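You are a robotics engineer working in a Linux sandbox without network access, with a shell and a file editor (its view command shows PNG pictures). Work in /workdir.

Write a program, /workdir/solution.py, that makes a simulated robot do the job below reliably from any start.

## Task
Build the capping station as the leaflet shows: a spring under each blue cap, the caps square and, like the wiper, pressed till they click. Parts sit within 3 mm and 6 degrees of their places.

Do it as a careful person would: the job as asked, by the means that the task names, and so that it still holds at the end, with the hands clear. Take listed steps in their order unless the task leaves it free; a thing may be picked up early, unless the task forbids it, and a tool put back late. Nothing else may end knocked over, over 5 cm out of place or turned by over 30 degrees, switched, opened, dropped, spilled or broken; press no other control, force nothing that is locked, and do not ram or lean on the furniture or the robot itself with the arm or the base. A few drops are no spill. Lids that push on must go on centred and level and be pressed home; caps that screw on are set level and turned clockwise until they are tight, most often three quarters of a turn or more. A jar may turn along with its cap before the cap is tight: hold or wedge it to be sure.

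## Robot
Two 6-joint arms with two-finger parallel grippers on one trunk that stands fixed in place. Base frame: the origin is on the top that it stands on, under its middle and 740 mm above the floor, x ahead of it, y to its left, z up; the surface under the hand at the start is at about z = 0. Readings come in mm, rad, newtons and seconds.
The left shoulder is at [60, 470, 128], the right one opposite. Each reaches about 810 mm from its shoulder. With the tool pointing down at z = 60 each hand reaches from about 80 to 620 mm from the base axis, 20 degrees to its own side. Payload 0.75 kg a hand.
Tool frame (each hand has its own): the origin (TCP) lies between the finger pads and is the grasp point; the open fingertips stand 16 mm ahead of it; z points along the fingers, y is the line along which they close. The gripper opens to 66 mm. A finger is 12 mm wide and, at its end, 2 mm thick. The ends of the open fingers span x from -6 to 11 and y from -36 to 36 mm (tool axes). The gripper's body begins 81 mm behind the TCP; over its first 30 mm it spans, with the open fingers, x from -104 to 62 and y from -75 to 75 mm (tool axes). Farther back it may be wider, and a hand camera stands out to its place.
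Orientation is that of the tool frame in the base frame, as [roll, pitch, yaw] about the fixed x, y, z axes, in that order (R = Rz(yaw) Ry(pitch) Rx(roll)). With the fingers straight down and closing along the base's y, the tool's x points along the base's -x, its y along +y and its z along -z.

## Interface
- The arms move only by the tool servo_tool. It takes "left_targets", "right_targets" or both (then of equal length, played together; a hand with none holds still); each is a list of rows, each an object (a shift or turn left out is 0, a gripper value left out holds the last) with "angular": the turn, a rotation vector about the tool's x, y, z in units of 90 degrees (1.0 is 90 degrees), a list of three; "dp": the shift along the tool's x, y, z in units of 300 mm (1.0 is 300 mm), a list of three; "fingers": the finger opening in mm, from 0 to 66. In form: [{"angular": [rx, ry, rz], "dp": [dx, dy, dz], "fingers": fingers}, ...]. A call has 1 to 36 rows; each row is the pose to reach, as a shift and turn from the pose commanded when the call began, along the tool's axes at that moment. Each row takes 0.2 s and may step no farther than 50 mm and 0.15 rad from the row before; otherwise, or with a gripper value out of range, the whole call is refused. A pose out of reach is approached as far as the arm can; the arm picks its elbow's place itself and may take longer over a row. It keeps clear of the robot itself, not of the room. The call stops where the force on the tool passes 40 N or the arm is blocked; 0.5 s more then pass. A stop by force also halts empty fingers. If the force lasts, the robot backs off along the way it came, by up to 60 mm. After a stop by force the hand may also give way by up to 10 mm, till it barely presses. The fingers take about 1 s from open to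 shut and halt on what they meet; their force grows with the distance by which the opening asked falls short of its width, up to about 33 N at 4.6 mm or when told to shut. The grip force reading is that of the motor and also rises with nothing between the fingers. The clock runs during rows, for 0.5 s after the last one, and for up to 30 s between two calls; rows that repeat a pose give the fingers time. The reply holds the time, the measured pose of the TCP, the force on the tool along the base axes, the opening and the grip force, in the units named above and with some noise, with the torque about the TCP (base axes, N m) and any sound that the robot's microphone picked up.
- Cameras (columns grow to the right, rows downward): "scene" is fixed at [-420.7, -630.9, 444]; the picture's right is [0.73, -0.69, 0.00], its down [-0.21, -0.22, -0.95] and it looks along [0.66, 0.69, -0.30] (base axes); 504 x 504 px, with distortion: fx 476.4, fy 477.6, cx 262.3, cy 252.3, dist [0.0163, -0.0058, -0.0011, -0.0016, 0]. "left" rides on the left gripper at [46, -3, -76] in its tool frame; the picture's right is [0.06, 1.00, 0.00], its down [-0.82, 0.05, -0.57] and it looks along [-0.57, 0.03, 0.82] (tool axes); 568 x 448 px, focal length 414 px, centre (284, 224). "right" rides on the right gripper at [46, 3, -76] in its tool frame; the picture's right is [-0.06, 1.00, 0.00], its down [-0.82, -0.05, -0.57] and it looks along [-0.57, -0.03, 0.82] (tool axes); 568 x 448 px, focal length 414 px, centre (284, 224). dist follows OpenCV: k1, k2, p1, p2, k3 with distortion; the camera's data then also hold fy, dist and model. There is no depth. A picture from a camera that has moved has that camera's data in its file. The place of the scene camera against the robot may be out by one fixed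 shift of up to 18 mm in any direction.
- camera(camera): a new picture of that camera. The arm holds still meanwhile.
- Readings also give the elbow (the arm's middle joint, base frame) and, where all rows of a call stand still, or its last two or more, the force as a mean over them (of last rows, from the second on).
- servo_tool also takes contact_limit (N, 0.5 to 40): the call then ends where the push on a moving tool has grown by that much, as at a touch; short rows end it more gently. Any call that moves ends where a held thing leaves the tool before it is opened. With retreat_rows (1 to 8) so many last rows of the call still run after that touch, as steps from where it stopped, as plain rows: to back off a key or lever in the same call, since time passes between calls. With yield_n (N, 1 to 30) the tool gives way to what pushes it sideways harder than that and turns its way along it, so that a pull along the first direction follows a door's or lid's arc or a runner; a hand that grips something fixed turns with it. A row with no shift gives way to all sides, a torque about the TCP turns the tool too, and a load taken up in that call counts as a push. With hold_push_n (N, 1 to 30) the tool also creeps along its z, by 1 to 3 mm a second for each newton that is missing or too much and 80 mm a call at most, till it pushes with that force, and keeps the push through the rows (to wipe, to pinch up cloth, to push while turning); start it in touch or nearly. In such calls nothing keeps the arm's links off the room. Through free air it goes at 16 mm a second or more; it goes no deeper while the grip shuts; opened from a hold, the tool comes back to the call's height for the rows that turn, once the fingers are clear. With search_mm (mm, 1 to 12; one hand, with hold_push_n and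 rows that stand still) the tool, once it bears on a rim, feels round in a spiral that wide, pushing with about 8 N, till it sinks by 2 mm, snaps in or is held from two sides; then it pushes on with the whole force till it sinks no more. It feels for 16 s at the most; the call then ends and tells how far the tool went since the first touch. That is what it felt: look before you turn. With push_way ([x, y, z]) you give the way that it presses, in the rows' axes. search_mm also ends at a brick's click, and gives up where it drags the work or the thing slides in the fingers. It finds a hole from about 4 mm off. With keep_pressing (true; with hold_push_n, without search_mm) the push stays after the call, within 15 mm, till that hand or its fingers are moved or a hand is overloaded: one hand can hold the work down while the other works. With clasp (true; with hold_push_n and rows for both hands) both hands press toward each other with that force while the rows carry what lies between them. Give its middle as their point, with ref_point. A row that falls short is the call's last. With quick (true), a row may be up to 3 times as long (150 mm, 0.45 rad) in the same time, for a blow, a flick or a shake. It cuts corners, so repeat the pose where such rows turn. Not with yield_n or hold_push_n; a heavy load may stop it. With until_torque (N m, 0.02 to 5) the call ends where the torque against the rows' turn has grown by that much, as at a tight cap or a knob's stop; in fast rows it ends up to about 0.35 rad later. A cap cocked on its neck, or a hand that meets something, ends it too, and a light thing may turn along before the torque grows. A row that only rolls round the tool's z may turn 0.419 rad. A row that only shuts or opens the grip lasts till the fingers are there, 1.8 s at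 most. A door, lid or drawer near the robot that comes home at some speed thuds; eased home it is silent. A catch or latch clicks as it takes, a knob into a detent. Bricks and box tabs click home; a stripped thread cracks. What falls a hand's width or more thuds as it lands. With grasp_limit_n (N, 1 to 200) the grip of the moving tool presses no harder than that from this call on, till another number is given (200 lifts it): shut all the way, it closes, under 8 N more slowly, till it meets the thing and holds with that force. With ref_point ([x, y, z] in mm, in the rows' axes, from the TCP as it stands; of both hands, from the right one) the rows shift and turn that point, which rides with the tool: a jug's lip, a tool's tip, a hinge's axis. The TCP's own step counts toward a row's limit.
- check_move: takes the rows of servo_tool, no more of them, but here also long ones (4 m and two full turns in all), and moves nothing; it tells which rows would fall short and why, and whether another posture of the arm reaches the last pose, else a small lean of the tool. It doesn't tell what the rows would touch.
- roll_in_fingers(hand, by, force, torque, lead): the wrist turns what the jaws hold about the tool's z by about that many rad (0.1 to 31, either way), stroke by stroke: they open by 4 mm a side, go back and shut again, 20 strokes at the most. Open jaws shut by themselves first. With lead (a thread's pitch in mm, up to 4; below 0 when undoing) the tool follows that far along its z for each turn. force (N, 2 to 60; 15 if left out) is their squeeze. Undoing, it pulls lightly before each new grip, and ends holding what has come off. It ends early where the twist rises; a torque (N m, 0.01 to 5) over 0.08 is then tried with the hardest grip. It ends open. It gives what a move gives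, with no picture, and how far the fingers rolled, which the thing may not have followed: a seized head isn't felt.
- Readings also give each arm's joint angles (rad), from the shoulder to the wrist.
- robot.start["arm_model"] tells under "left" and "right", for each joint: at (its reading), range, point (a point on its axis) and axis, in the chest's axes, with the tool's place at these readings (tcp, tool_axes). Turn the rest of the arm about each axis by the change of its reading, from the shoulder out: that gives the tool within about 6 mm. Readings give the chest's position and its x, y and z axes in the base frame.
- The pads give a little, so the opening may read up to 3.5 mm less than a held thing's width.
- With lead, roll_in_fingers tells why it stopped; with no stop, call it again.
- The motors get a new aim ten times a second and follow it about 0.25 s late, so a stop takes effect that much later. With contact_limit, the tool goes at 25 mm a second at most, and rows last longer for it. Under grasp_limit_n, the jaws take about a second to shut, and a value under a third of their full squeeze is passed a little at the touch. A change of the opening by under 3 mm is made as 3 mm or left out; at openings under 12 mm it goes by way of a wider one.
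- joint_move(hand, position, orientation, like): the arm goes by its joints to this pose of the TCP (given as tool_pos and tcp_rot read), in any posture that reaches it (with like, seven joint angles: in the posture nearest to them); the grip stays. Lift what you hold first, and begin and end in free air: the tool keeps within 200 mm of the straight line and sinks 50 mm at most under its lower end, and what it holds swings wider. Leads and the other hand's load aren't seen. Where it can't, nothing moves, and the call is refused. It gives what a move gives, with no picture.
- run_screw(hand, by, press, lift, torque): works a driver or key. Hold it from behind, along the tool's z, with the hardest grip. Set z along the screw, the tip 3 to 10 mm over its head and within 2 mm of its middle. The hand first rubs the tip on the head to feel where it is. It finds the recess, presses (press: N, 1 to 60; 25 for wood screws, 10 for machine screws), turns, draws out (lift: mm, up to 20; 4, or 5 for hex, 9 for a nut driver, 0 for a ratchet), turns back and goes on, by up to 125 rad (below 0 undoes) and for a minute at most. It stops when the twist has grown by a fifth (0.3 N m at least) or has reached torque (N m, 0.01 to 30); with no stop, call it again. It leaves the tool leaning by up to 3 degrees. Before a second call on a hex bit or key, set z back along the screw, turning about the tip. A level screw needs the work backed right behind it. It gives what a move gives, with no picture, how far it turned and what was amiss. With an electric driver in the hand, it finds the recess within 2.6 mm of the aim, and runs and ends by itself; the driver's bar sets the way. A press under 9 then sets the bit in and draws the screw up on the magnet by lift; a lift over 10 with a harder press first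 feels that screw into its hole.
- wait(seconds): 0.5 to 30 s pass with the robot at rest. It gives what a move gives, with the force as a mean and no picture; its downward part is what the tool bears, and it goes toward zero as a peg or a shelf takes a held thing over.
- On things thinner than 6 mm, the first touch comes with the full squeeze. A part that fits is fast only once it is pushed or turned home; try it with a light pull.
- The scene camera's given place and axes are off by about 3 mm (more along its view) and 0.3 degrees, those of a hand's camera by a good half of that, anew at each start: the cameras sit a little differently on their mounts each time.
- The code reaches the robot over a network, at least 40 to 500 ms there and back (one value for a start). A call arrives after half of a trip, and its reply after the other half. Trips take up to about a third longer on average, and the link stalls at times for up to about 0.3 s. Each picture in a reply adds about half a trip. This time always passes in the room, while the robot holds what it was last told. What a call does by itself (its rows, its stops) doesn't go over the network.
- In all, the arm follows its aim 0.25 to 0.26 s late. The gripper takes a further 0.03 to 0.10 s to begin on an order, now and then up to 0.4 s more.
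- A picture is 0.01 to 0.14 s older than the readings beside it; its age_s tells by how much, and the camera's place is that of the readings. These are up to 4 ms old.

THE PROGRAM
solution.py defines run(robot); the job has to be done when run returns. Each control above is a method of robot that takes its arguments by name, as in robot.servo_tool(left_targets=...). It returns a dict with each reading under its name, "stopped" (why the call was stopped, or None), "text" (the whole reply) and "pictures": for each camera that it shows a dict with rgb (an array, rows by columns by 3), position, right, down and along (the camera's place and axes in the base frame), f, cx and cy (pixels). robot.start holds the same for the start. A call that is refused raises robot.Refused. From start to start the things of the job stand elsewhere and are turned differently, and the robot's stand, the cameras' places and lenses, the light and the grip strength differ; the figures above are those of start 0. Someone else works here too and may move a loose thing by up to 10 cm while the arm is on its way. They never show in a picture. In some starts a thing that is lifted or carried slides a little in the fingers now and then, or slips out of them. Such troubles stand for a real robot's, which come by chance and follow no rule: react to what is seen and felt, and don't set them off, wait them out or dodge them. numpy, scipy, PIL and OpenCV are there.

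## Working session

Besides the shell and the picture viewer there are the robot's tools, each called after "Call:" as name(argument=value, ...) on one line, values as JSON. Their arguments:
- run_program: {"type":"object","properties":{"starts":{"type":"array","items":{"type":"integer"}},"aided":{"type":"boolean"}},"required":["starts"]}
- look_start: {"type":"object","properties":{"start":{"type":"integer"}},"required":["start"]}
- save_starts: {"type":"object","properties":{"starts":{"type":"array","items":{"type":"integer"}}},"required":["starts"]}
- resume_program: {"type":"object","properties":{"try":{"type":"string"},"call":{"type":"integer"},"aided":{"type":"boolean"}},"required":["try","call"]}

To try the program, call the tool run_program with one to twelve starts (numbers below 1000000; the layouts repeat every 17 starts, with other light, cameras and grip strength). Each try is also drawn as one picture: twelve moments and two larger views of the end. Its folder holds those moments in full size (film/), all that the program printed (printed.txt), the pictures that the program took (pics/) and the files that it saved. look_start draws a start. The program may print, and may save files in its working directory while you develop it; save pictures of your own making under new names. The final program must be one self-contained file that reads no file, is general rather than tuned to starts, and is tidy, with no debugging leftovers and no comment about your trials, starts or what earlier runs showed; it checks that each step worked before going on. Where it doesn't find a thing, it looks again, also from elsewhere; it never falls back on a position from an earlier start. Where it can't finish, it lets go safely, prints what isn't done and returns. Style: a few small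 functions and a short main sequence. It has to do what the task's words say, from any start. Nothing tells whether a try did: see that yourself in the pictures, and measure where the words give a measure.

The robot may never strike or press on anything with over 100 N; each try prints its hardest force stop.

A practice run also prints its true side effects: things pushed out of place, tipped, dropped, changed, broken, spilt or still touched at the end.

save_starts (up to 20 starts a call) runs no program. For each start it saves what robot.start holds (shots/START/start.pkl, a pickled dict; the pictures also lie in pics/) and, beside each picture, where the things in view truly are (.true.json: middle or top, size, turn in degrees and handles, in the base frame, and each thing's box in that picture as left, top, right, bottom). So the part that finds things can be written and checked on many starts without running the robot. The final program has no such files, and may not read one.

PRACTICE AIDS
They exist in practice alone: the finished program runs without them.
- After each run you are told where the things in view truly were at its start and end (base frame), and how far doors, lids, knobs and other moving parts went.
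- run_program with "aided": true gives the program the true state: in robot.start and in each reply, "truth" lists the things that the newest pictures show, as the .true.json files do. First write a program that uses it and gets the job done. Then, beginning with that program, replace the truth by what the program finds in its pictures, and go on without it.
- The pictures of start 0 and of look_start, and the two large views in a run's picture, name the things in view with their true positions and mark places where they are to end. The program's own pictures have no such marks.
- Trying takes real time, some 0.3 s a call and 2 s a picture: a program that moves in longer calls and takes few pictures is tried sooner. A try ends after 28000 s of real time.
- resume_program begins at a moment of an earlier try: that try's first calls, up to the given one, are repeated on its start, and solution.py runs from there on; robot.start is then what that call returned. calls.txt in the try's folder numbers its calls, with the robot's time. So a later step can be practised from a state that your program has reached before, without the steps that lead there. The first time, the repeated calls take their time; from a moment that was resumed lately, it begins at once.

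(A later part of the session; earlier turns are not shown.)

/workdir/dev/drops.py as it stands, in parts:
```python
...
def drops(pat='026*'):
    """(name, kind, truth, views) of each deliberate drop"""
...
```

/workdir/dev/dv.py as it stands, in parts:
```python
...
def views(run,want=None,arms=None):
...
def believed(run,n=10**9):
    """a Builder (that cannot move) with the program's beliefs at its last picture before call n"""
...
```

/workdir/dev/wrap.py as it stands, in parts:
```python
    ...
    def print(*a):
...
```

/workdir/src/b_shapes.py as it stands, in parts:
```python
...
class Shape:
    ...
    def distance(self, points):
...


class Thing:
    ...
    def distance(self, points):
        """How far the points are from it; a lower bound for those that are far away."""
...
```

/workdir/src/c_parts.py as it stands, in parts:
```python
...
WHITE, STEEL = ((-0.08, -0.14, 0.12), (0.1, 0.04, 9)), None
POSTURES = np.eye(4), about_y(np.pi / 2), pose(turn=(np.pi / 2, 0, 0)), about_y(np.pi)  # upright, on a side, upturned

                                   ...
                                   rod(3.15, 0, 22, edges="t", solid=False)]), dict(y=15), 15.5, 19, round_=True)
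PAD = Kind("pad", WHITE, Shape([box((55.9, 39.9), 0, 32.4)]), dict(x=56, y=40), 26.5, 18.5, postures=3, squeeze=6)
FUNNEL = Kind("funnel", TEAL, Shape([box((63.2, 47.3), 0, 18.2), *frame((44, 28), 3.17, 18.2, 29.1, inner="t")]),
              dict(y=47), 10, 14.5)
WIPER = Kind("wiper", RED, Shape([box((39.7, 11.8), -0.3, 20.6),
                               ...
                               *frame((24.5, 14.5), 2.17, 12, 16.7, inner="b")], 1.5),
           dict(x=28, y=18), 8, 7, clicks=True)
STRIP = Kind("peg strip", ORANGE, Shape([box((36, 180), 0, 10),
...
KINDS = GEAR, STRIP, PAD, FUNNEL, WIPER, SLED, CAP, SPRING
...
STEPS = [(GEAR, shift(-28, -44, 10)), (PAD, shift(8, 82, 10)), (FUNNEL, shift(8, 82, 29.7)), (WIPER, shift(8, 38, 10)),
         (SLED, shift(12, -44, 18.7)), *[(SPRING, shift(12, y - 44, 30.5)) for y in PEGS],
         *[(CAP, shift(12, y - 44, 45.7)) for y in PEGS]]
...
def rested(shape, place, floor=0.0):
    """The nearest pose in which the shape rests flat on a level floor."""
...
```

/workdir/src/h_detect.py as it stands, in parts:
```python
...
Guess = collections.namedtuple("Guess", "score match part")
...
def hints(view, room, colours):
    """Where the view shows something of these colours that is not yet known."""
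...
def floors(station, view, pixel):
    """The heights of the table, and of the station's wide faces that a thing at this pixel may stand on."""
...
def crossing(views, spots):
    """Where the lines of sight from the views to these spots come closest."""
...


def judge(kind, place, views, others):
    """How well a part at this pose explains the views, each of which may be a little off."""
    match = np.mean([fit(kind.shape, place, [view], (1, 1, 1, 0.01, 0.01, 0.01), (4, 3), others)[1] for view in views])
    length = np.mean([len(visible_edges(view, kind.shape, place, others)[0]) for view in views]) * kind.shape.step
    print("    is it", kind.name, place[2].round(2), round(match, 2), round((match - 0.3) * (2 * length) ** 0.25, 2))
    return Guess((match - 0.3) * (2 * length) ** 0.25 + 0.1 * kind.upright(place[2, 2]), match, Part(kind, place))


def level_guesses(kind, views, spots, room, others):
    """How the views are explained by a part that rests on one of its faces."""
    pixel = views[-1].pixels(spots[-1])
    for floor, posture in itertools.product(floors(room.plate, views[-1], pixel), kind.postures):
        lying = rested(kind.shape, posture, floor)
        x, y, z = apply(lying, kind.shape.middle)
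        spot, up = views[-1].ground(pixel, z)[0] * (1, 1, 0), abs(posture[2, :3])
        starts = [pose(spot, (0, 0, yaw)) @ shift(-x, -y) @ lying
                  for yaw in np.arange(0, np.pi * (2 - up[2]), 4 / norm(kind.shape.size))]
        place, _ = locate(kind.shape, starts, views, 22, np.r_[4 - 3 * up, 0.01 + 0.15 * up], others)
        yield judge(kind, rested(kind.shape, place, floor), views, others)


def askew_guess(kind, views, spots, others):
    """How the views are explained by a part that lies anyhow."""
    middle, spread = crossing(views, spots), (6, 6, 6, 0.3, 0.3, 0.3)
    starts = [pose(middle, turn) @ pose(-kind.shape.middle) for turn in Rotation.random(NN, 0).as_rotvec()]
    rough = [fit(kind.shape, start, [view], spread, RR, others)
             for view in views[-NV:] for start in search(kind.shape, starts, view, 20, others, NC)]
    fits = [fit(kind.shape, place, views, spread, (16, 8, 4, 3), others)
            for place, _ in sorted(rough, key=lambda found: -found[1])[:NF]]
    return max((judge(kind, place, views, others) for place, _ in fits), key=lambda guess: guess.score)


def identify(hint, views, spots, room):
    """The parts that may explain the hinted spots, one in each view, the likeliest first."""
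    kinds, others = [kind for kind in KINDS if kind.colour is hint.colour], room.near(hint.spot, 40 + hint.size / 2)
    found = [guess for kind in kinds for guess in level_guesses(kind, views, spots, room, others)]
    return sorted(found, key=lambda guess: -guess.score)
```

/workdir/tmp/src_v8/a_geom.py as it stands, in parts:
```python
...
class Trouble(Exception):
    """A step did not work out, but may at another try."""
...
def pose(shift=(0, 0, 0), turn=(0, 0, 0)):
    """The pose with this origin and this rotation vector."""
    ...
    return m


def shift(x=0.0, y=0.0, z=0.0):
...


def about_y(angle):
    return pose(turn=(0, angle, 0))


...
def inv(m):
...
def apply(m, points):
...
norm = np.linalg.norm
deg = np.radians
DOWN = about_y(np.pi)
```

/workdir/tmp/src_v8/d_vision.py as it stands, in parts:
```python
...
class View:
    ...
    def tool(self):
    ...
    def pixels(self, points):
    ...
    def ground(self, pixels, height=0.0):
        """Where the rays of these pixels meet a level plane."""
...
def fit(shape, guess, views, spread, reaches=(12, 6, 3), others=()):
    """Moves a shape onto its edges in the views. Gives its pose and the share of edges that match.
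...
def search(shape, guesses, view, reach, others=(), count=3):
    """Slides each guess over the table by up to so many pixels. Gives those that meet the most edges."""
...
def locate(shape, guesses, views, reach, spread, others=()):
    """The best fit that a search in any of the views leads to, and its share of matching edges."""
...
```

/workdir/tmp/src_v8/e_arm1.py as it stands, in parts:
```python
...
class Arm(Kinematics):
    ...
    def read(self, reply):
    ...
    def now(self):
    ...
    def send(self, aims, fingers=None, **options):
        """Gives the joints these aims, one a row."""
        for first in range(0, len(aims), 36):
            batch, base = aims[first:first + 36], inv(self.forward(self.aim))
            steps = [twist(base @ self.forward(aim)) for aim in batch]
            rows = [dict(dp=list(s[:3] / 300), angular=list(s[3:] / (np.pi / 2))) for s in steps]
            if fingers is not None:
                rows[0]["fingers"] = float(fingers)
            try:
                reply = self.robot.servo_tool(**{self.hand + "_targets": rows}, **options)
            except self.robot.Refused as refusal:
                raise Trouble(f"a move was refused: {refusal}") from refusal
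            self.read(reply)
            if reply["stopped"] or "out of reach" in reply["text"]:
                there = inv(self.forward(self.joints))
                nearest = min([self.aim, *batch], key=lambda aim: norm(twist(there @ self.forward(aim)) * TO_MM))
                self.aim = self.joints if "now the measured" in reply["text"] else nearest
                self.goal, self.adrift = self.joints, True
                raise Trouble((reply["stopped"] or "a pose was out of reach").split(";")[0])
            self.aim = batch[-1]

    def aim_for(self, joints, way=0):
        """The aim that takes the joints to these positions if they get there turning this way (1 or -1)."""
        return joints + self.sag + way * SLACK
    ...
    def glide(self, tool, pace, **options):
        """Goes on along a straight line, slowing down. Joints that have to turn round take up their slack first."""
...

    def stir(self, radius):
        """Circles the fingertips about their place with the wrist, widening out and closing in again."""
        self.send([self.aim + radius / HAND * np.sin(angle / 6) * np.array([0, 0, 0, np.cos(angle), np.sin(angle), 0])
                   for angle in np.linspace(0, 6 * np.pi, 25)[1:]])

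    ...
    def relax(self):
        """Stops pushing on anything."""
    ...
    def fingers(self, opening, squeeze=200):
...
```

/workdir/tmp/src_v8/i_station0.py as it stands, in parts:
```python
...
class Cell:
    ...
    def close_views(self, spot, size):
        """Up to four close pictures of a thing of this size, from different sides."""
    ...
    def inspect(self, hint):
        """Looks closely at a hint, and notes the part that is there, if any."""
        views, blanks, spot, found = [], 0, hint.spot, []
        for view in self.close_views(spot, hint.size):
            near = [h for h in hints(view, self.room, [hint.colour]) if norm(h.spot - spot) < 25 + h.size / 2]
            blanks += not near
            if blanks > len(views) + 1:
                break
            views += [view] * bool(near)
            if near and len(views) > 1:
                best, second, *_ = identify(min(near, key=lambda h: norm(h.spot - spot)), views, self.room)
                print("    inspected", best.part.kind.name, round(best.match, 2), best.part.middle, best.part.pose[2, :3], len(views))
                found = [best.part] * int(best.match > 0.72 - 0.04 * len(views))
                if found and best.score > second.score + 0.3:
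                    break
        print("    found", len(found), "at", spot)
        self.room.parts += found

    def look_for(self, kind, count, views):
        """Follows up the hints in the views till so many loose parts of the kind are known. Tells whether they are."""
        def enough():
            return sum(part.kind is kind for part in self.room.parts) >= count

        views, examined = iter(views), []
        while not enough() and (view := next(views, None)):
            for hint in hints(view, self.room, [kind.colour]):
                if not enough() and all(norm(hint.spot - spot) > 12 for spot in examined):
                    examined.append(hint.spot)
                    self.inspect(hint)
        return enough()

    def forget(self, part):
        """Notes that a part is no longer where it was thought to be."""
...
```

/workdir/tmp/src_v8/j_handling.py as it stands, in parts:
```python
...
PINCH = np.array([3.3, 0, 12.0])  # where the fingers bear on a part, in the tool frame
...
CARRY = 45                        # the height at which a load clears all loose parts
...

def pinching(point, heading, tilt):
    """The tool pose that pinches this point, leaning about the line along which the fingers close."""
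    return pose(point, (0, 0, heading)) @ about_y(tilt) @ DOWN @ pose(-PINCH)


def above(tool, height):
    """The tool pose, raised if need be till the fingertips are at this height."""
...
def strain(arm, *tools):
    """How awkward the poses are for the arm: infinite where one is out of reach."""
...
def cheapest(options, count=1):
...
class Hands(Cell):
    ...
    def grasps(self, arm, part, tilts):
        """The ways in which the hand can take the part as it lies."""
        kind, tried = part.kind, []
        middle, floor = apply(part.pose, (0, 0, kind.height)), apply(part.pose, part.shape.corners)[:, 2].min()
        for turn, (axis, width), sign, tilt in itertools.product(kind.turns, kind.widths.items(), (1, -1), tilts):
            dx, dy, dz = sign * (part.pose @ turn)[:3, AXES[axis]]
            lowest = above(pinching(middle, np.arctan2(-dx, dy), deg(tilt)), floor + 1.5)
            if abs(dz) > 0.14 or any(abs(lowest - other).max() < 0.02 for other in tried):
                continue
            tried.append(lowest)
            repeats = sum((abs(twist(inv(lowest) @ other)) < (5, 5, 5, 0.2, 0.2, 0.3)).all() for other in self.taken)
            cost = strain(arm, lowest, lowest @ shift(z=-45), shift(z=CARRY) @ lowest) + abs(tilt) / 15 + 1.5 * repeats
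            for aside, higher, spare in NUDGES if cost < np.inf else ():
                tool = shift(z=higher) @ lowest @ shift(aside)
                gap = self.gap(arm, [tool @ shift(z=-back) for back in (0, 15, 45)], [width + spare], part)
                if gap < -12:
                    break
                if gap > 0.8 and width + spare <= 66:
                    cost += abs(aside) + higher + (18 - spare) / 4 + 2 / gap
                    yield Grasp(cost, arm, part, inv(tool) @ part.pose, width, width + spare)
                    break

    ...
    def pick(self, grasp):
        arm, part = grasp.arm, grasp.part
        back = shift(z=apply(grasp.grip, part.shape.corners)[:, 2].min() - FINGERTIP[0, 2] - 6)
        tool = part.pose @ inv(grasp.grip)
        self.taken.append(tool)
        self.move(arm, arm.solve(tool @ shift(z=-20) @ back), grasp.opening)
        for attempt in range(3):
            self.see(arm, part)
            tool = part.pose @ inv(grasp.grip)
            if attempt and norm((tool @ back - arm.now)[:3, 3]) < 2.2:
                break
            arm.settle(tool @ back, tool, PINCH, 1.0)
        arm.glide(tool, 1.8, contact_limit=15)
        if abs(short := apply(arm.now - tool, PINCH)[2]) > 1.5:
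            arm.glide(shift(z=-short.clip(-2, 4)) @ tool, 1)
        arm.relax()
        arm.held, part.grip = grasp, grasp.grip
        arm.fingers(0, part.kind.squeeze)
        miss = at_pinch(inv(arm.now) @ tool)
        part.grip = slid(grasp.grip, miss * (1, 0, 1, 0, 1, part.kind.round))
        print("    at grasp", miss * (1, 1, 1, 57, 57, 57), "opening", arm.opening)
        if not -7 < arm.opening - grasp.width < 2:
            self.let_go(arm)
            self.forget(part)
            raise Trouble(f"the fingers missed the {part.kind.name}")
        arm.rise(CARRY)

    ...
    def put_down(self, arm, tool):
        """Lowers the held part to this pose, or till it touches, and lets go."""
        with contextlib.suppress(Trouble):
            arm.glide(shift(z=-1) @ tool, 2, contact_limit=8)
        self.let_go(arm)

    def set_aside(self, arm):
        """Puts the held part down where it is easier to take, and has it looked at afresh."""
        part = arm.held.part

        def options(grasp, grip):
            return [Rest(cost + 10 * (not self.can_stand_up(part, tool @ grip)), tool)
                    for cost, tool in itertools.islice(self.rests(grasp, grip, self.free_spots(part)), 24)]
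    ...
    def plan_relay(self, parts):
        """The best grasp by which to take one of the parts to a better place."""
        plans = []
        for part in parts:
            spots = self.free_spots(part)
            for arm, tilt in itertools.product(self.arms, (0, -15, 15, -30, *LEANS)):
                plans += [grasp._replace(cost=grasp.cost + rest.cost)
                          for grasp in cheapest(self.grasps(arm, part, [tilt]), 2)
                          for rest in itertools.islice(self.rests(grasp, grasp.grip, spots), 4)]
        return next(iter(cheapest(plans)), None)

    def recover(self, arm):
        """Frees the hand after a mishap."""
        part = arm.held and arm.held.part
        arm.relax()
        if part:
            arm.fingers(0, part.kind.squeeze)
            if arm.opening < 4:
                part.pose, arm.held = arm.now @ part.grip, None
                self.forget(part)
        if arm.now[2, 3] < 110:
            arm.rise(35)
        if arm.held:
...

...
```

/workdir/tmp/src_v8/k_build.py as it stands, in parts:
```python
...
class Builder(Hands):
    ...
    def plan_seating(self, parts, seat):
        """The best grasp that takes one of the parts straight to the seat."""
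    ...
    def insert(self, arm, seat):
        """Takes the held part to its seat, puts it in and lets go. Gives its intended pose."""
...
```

```bash
cd /workdir; export OMP_NUM_THREADS=1 OPENBLAS_NUM_THREADS=1; python - <<'E'
import sys; sys.path.insert(0,'dev'); from sub import sub
s=open('src/h_detect.py').read(); s=s[:s.index('def level_guesses(')]+'''def level_guesses(kind, views, spots, room, others):
    """How the spots, one in each view, are explained by a part that rests on one of its faces."""
    pixel = views[-1].pixels(spots[-1])
    for floor, posture in itertools.product(floors(room.plate, views[-1], pixel), kind.postures):
        lying = rested(kind.shape, posture, floor)
        x, y, z = apply(lying, kind.shape.middle)
        spot, up = views[-1].ground(pixel, z)[0] * (1, 1, 0), abs(posture[2, :3])
        starts = [pose(spot, (0, 0, yaw)) @ shift(-x, -y) @ lying
                  for yaw in np.arange(0, np.pi * (2 - up[2]), 4 / norm(kind.shape.size))]
        place, _ = locate(kind.shape, starts, views, 22, np.r_[4 - 3 * up, 0.01 + 0.15 * up], others)
        yield judge(kind, rested(kind.shape, place, floor), views, others)


def askew_guess(kind, views, spots, others):
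    """How they are explained by a part that lies anyhow. With so much freedom, a match counts for less."""
    middle, spread = crossing(views, spots), (6, 6, 6, 0.3, 0.3, 0.3)
    starts = [pose(middle, turn) @ pose(-kind.shape.middle) for turn in Rotation.random(1500, 0).as_rotvec()]
    starts = [start for start in starts if start[2, 2] > 0 or len(kind.postures) == 4]
    rough = [fit(kind.shape, start, [view], spread, others=others)
             for view in views[-2:] for start in search(kind.shape, starts, view, 20, others, 40)]
    fits = [fit(kind.shape, place, views, spread, (16, 8, 4, 3), others)
            for place, _ in sorted(rough, key=lambda found: -found[1])[:12]]
    best = max((judge(kind, place, views, others) for place, _ in fits), key=lambda guess: guess.score)
    return Guess(best.score - 0.3, best.match - 0.12, best.part)


def identify(hint, views, room):
    """The part that is at a hint, if any. Takes as many of the close views as it needs to be sure."""
    kinds, others = [kind for kind in KINDS if kind.colour is hint.colour], room.near(hint.spot, 40 + hint.size / 2)
    slack = 25 + 25 * (room.plate.distance(hint.spot)[0] < 10)  # on the station it may lie higher than it seems
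    seen, spots, guesses = [], [], []
    for count, view in enumerate(views, 1):
        near = [h.spot for h in hints(view, room, [hint.colour]) if norm(h.spot - hint.spot) < slack + h.size / 2]
        if near:
            seen.append(view)
            spots.append(min(near, key=lambda spot: norm(spot - hint.spot)))
        if count > 2 * len(seen) + 1:
            break
        if near and len(seen) > 1:
            guesses = [guess for kind in kinds for guess in level_guesses(kind, seen, spots, room, others)]
            second, best = sorted(guesses, key=lambda guess: guess.score)[-2:]
            print("    inspected", best.part.kind.name, round(best.match, 2), best.part.middle, best.part.pose[2, :3], len(seen))
            if best.match > 0.72 and best.score > second.score + 0.3:
                return best.part
    if guesses:
        best = max(guesses + [askew_guess(kind, seen, spots, others) for kind in kinds], key=lambda guess: guess.score)
        print("    at last", best.part.kind.name, round(best.match, 2), best.part.middle, best.part.pose[2, :3], len(seen))
        return best.part if best.match > 0.57 else None
    return None
'''
s=s.replace('''    print("    is it", kind.name, place[2].round(2), round(match, 2), round((match - 0.3) * (2 * length) ** 0.25, 2))\n''','')
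open('src/h_detect.py','w').write(s)
s=open('src/i_station0.py').read(); a=s.index('        views, blanks, spot, found ='); b=s.index('    def look_for(')
s=s[:a]+'''        if part := identify(hint, self.close_views(hint.spot, hint.size), self.room):
            self.room.parts.append(part)
        print("    found", bool(part), "at", hint.spot)

'''+s[b:]
open('src/i_station0.py','w').write(s)
sub('a_geom.py','''def about_y(angle):''','''def about_x(angle):
    return pose(turn=(angle, 0, 0))


def about_y(angle):''')
sub('c_parts.py','pose(turn=(np.pi / 2, 0, 0)), about_y(np.pi)','about_x(np.pi / 2), about_y(np.pi)')
sub('c_parts.py','dict(x=56, y=40), 26.5','dict(x=56, y=40, z=32), 26.5')
sub('c_parts.py','dict(y=47), 10','dict(y=47, z=29), 10')
sub('c_parts.py','dict(x=28, y=18), 8','dict(x=28, y=18, z=17), 8')
sub('j_handling.py','''def pinching(point, heading, tilt):
    """The tool pose that pinches this point, leaning about the line along which the fingers close."""
    return pose(point, (0, 0, heading)) @ about_y(tilt) @ DOWN @ pose(-PINCH)
''','''def pinching(point, heading, tilt, slope=0.0):
    """The tool pose that pinches this point, tilted about the line along which the fingers close, which may slope."""
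    return pose(point, (0, 0, heading)) @ about_x(slope) @ about_y(tilt) @ DOWN @ pose(-PINCH)
''')
sub('j_handling.py','''        kind, tried = part.kind, []
        middle, floor = apply(part.pose, (0, 0, kind.height)), apply(part.pose, part.shape.corners)[:, 2].min()
''','''        kind, tried, floor = part.kind, [], apply(part.pose, part.shape.corners)[:, 2].min()
''')
sub('j_handling.py','''            lowest = above(pinching(middle, np.arctan2(-dx, dy), deg(tilt)), floor + 1.5)
            if abs(dz) > 0.14 or any(''','''            middle = apply(part.pose, part.shape.middle if axis == "z" else (0, 0, kind.height))
            lowest = above(pinching(middle, np.arctan2(-dx, dy), deg(tilt), np.arcsin(dz.clip(-1, 1))), floor + 1.5)
            if abs(dz) > 0.6 or any(''')
sub('j_handling.py','''            cost = strain(arm, lowest, lowest @ shift(z=-45), shift(z=CARRY) @ lowest) + abs(tilt) / 15 + 1.5 * repeats
''','''            cost = strain(arm, lowest, lowest @ shift(z=-45), shift(z=CARRY) @ lowest)
            cost += abs(tilt) / 15 + 12 * abs(dz) + 2 * repeats
''')
sub('j_handling.py','''cheapest(self.grasps(arm, part, [tilt]), 2)''','''cheapest(self.grasps(arm, part, [tilt]), 4)''')
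sub('j_handling.py','''        arm.glide(tool, 1.8, contact_limit=15)
        if abs(short := apply(arm.now - tool, PINCH)[2]) > 1.5:
            arm.glide(shift(z=-short.clip(-2, 4)) @ tool, 1)
        arm.relax()
''','''        arm.reach(tool, PINCH)
''')
sub('e_arm1.py','''    def stir(self, radius):''','''    def reach(self, tool, point):
        """Glides to a pose close by, makes up for a point of the tool ending too high or too low, and relaxes."""
        self.glide(tool, 1.8, contact_limit=15)
        for _ in range(3):
            miss = apply(self.now - tool, point)[2]
            if miss < -1.5 or miss > 1.5 and self.push < 3.5:
                self.glide(shift(z=-miss.clip(-2, 3)) @ self.tool(self.goal), 1)
        self.relax()

    def stir(self, radius):''')
sub('j_handling.py','''        if not -7 < arm.opening - grasp.width < 2:''','''        if not -(7 if part.kind is PAD else 3.5) < arm.opening - grasp.width < 2:''')
sub('e_arm1.py','''            self.aim = batch[-1]
''','''            self.aim = batch[-1]
            if self.held and self.opening < 4:
                raise Trouble(f"the {self.held.part.kind.name} is not between the fingers")
''')
sub('k_build.py','''            if arm.opening < 4:
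                raise Trouble(f"the {kind.name} slipped out")
''','')
sub('j_handling.py','''        part = arm.held and arm.held.part
        arm.relax()
        if part:
            arm.fingers(0, part.kind.squeeze)
            if arm.opening < 4:
                part.pose, arm.held = arm.now @ part.grip, None
                self.forget(part)
        if arm.now[2, 3] < 110:
''','''        with contextlib.suppress(Trouble):
            arm.relax()
            if arm.held:
                arm.fingers(0, arm.held.part.kind.squeeze)
        if arm.held and arm.opening < 4:
            arm.held.part.pose = arm.now @ arm.held.part.grip
            self.forget(arm.held.part)
            arm.held = None
        if arm.now[2, 3] < 110:
''')
E
cat > tmp/t66.py <<'E'
# identify + plan on the deliberate drops
import sys,time; sys.path.insert(0,'dev'); from drops import *
S.print=lambda *a:0
for i,(name,kind,t,V) in enumerate(drops(sys.argv[2] if len(sys.argv)>2 else '026*')):
    if sys.argv[1] in '01' and i%2!=int(sys.argv[1]) or sys.argv[1] not in '01' and name not in sys.argv[1].split(','): continue
    c=believed('026_start'+name.split('.')[0],V[0].n); spot=t['at']*(1,1,0)+(0,0,10); t0=time.time()
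    H=[h for h in hints(V[0],c.room,[kind.colour]) if norm(h.spot-spot)<50+h.size/2]
    part=H and identify(min(H,key=lambda h:norm(h.spot-spot)),iter(V),c.room); t1=time.time()
    if not part: print(name,kind.name,'not found',len(H)); continue
    c.room.parts.append(part); seat=[s for k,s in STEPS if k is kind][0]
    g=c.plan_seating([part],seat); direct=bool(g); g=g or c.plan_relay([part])
    print(name,kind.name,t['tilt'],'->',f"{np.degrees(np.arccos(part.pose[2,2].clip(-1,1))):.0f} d{norm(part.middle-t['at']):.1f}",direct,g and (g.arm.hand,g.width,g.opening,round(float(g.cost),1),(part.pose@inv(g.grip))[2,:3]),f'{t1-t0:.0f}s {time.time()-t1:.0f}s',flush=True)
E
(python tmp/t66.py 0 > tmp/o1.txt 2>&1 & python tmp/t66.py 1 > tmp/o2.txt 2>&1; wait); cat tmp/o1.txt tmp/o2.txt | sed 's/array//' | sort
```

```text
0.0 cap 180 -> 180 d2.0 False ('right', 18, 36, 36.2, ([ 0.54, -0.  , -0.84])) 1s 1s
0.1 cap 0 -> 0 d2.9 False ('right', 18, 36, 1.6, ([-0.,  0., -1.])) 2s 3s
0.2 cap 23 -> 22 d2.6 False ('right', 18, 36, 4.1, ([-0.  , -0.18, -0.98])) 30s 2s
1.0 cap 0 -> 0 d1.9 False ('right', 18, 36, 1.8, ([-0., -0., -1.])) 2s 2s
1.2 cap 0 -> 0 d2.4 False ('right', 18, 36, 1.6, ([-0., -0., -1.])) 1s 2s
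11.0 wiper 0 -> 0 d1.1 True ('left', 40, 58, 1.0, ([-0., -0., -1.])) 2s 0s
11.1 sled 136 -> 136 d23.4 False None 64s 0s
11.2 spring 90 -> 90 d3.2 False ('right', 12, 18, 18.5, ([-0.68,  0.26, -0.68])) 10s 5s
217.0 cap 0 -> 0 d1.8 False ('right', 18, 36, 2.2, ([-0.,  0., -1.])) 1s 1s
217.1 cap 0 -> 0 d2.0 False ('right', 18, 36, 1.6, ([-0., -0., -1.])) 2s 2s
217.2 cap 161 -> 0 d30.3 False ('right', 28, 46, 1.5, ([-0., -0., -1.])) 2s 2s
219.0 cap 180 -> 180 d2.1 False ('right', 18, 36, 36.1, ([ 0.54, -0.  , -0.84])) 2s 4s
219.1 cap 178 -> 180 d2.0 False ('right', 28, 46, 44.3, ([-0.71,  0.  , -0.71])) 2s 2s
219.2 cap 85 -> 90 d2.8 False None 5s 1s
219.3 cap 0 -> 0 d1.9 False ('right', 28, 46, 1.6, ([-0., -0., -1.])) 2s 2s
3.0 pad 34 -> 35 d1.3 False ('left', 40, 58, 4.3, ([ 0., -0., -1.])) 105s 3s
4.0 cap 90 -> 90 d2.1 False ('right', 28, 46, 6.4, ([ 0.54,  0.  , -0.84])) 2s 2s
4.1 cap 90 -> 90 d1.7 False ('right', 17, 35, 30.7, ([-0., -0., -1.])) 2s 2s
4.2 cap 0 -> 0 d2.7 False ('right', 28, 46, 1.5, ([-0., -0., -1.])) 2s 1s
4.3 cap 0 -> 0 d1.9 False ('right', 18, 36, 1.6, ([-0.,  0., -1.])) 2s 2s
7.2 cap 0 -> 0 d2.4 False None 5s 1s
8.0 spring 0 -> 0 d1.8 False ('right', 12, 30, 1.1, ([-0.,  0., -1.])) 1s 7s
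8.1 spring 0 -> 0 d2.3 False ('right', 12, 30, 1.1, ([-0., -0., -1.])) 1s 5s
8.3 cap 90 -> 90 d1.5 False ('right', 28, 46, 7.6, ([ 0.54,  0.  , -0.84])) 1s 1s
9.0 cap 90 -> 90 d1.9 False ('right', 17, 35, 32.0, ([-0., -0., -1.])) 1s 1s
9.1 cap 90 -> 90 d1.9 False ('right', 18, 36, 31.8, ([-0., -0., -1.])) 1s 1s
9.2 cap 90 -> 90 d2.1 False ('right', 28, 46, 7.9, ([ 0.54,  0.  , -0.84])) 2s 2s
9.3 cap 90 -> 90 d2.5 False ('right', 28, 46, 7.9, ([ 0.54,  0.  , -0.84])) 2s 2s
```

```bash
cd /workdir; wc -l src/*.py; ls dev tmp | head -150
```

```text
   73 src/a_geom.py
  125 src/b_shapes.py
  105 src/c_parts.py
  194 src/d_vision.py
   46 src/e_arm0.py
  137 src/e_arm1.py
   62 src/f_calib.py
   91 src/g_room.py
  142 src/h_detect.py
  130 src/i_station0.py
  272 src/j_handling.py
  171 src/k_build.py
 1548 total
dev:
aid.py
armx.py
ba_finger.py
ba_part.py
ba_plate.py
base0.py
cal0.py
cal1.py
drop.py
drops.py
dv.py
exp1.py
exp10.py
exp11.py
exp12.py
exp13.py
exp2.py
exp3.py
exp4.py
exp5.py
exp6.py
exp7.py
exp8.py
exp9.py
kin.py
lag.py
log.py
mk.sh
p.sh
rd.py
sub.py
vis0.py
wrap.py

tmp:
a.png
b.png
cal0.py
cal_010_start17.pkl
cal_011_start18.pkl
cal_011_start20.pkl
cal_011_start24.pkl
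cal_011_start27.pkl
cal_011_start29.pkl
cal_011_start31.pkl
cal_016_start0.pkl
cal_016_start2.pkl
cal_016_start3.pkl
cal_016_start7.pkl
cal_019_start38.pkl
cal_019_start39.pkl
cal_019_start40.pkl
cal_019_start42.pkl
cal_019_start43.pkl
cal_019_start45.pkl
cal_019_start47.pkl
cal_019_start49.pkl
cal_019_start50.pkl
cal_020_start0.pkl
cal_020_start14.pkl
closeups.pkl
cols.pkl
crops.py
f1.pkl
f2.pkl
lefts0.png
lefts1.png
list.py
log.pkl
mock.py
mont.py
o.txt
o0.txt
o1.txt
o2.txt
o3.txt
oldcal
plate.pkl
ready.py
scenes0.png
scenes1.png
scenes2.png
src_v8
st.py
t1.py
t10.py
t11.py
t12.py
t13.py
t14.py
t15.py
t16.py
t17.py
t18.py
t19.py
t2.py
t20.py
t21.py
t22.py
t23.py
t24.py
t25.py
t26.py
t27.py
t28.py
t29.py
t3.py
t30.py
t31.py
t32.py
t33.py
t34.py
t35.py
t36.py
t37.py
t38.py
t39.py
t4.py
t40.py
t41.py
t42.py
t43.py
t44.py
t45.py
t46.py
t47.py
t5.py
t50.py
t51.py
t52.py
t53.py
t54.py
t55.py
t56.py
t57.py
t58.py
t59.py
t6.py
t60.py
t61.py
t62.py
t63.py
t64.py
t65.py
t66.py
t7.py
t8.py
t9.py
truecams.pkl
```

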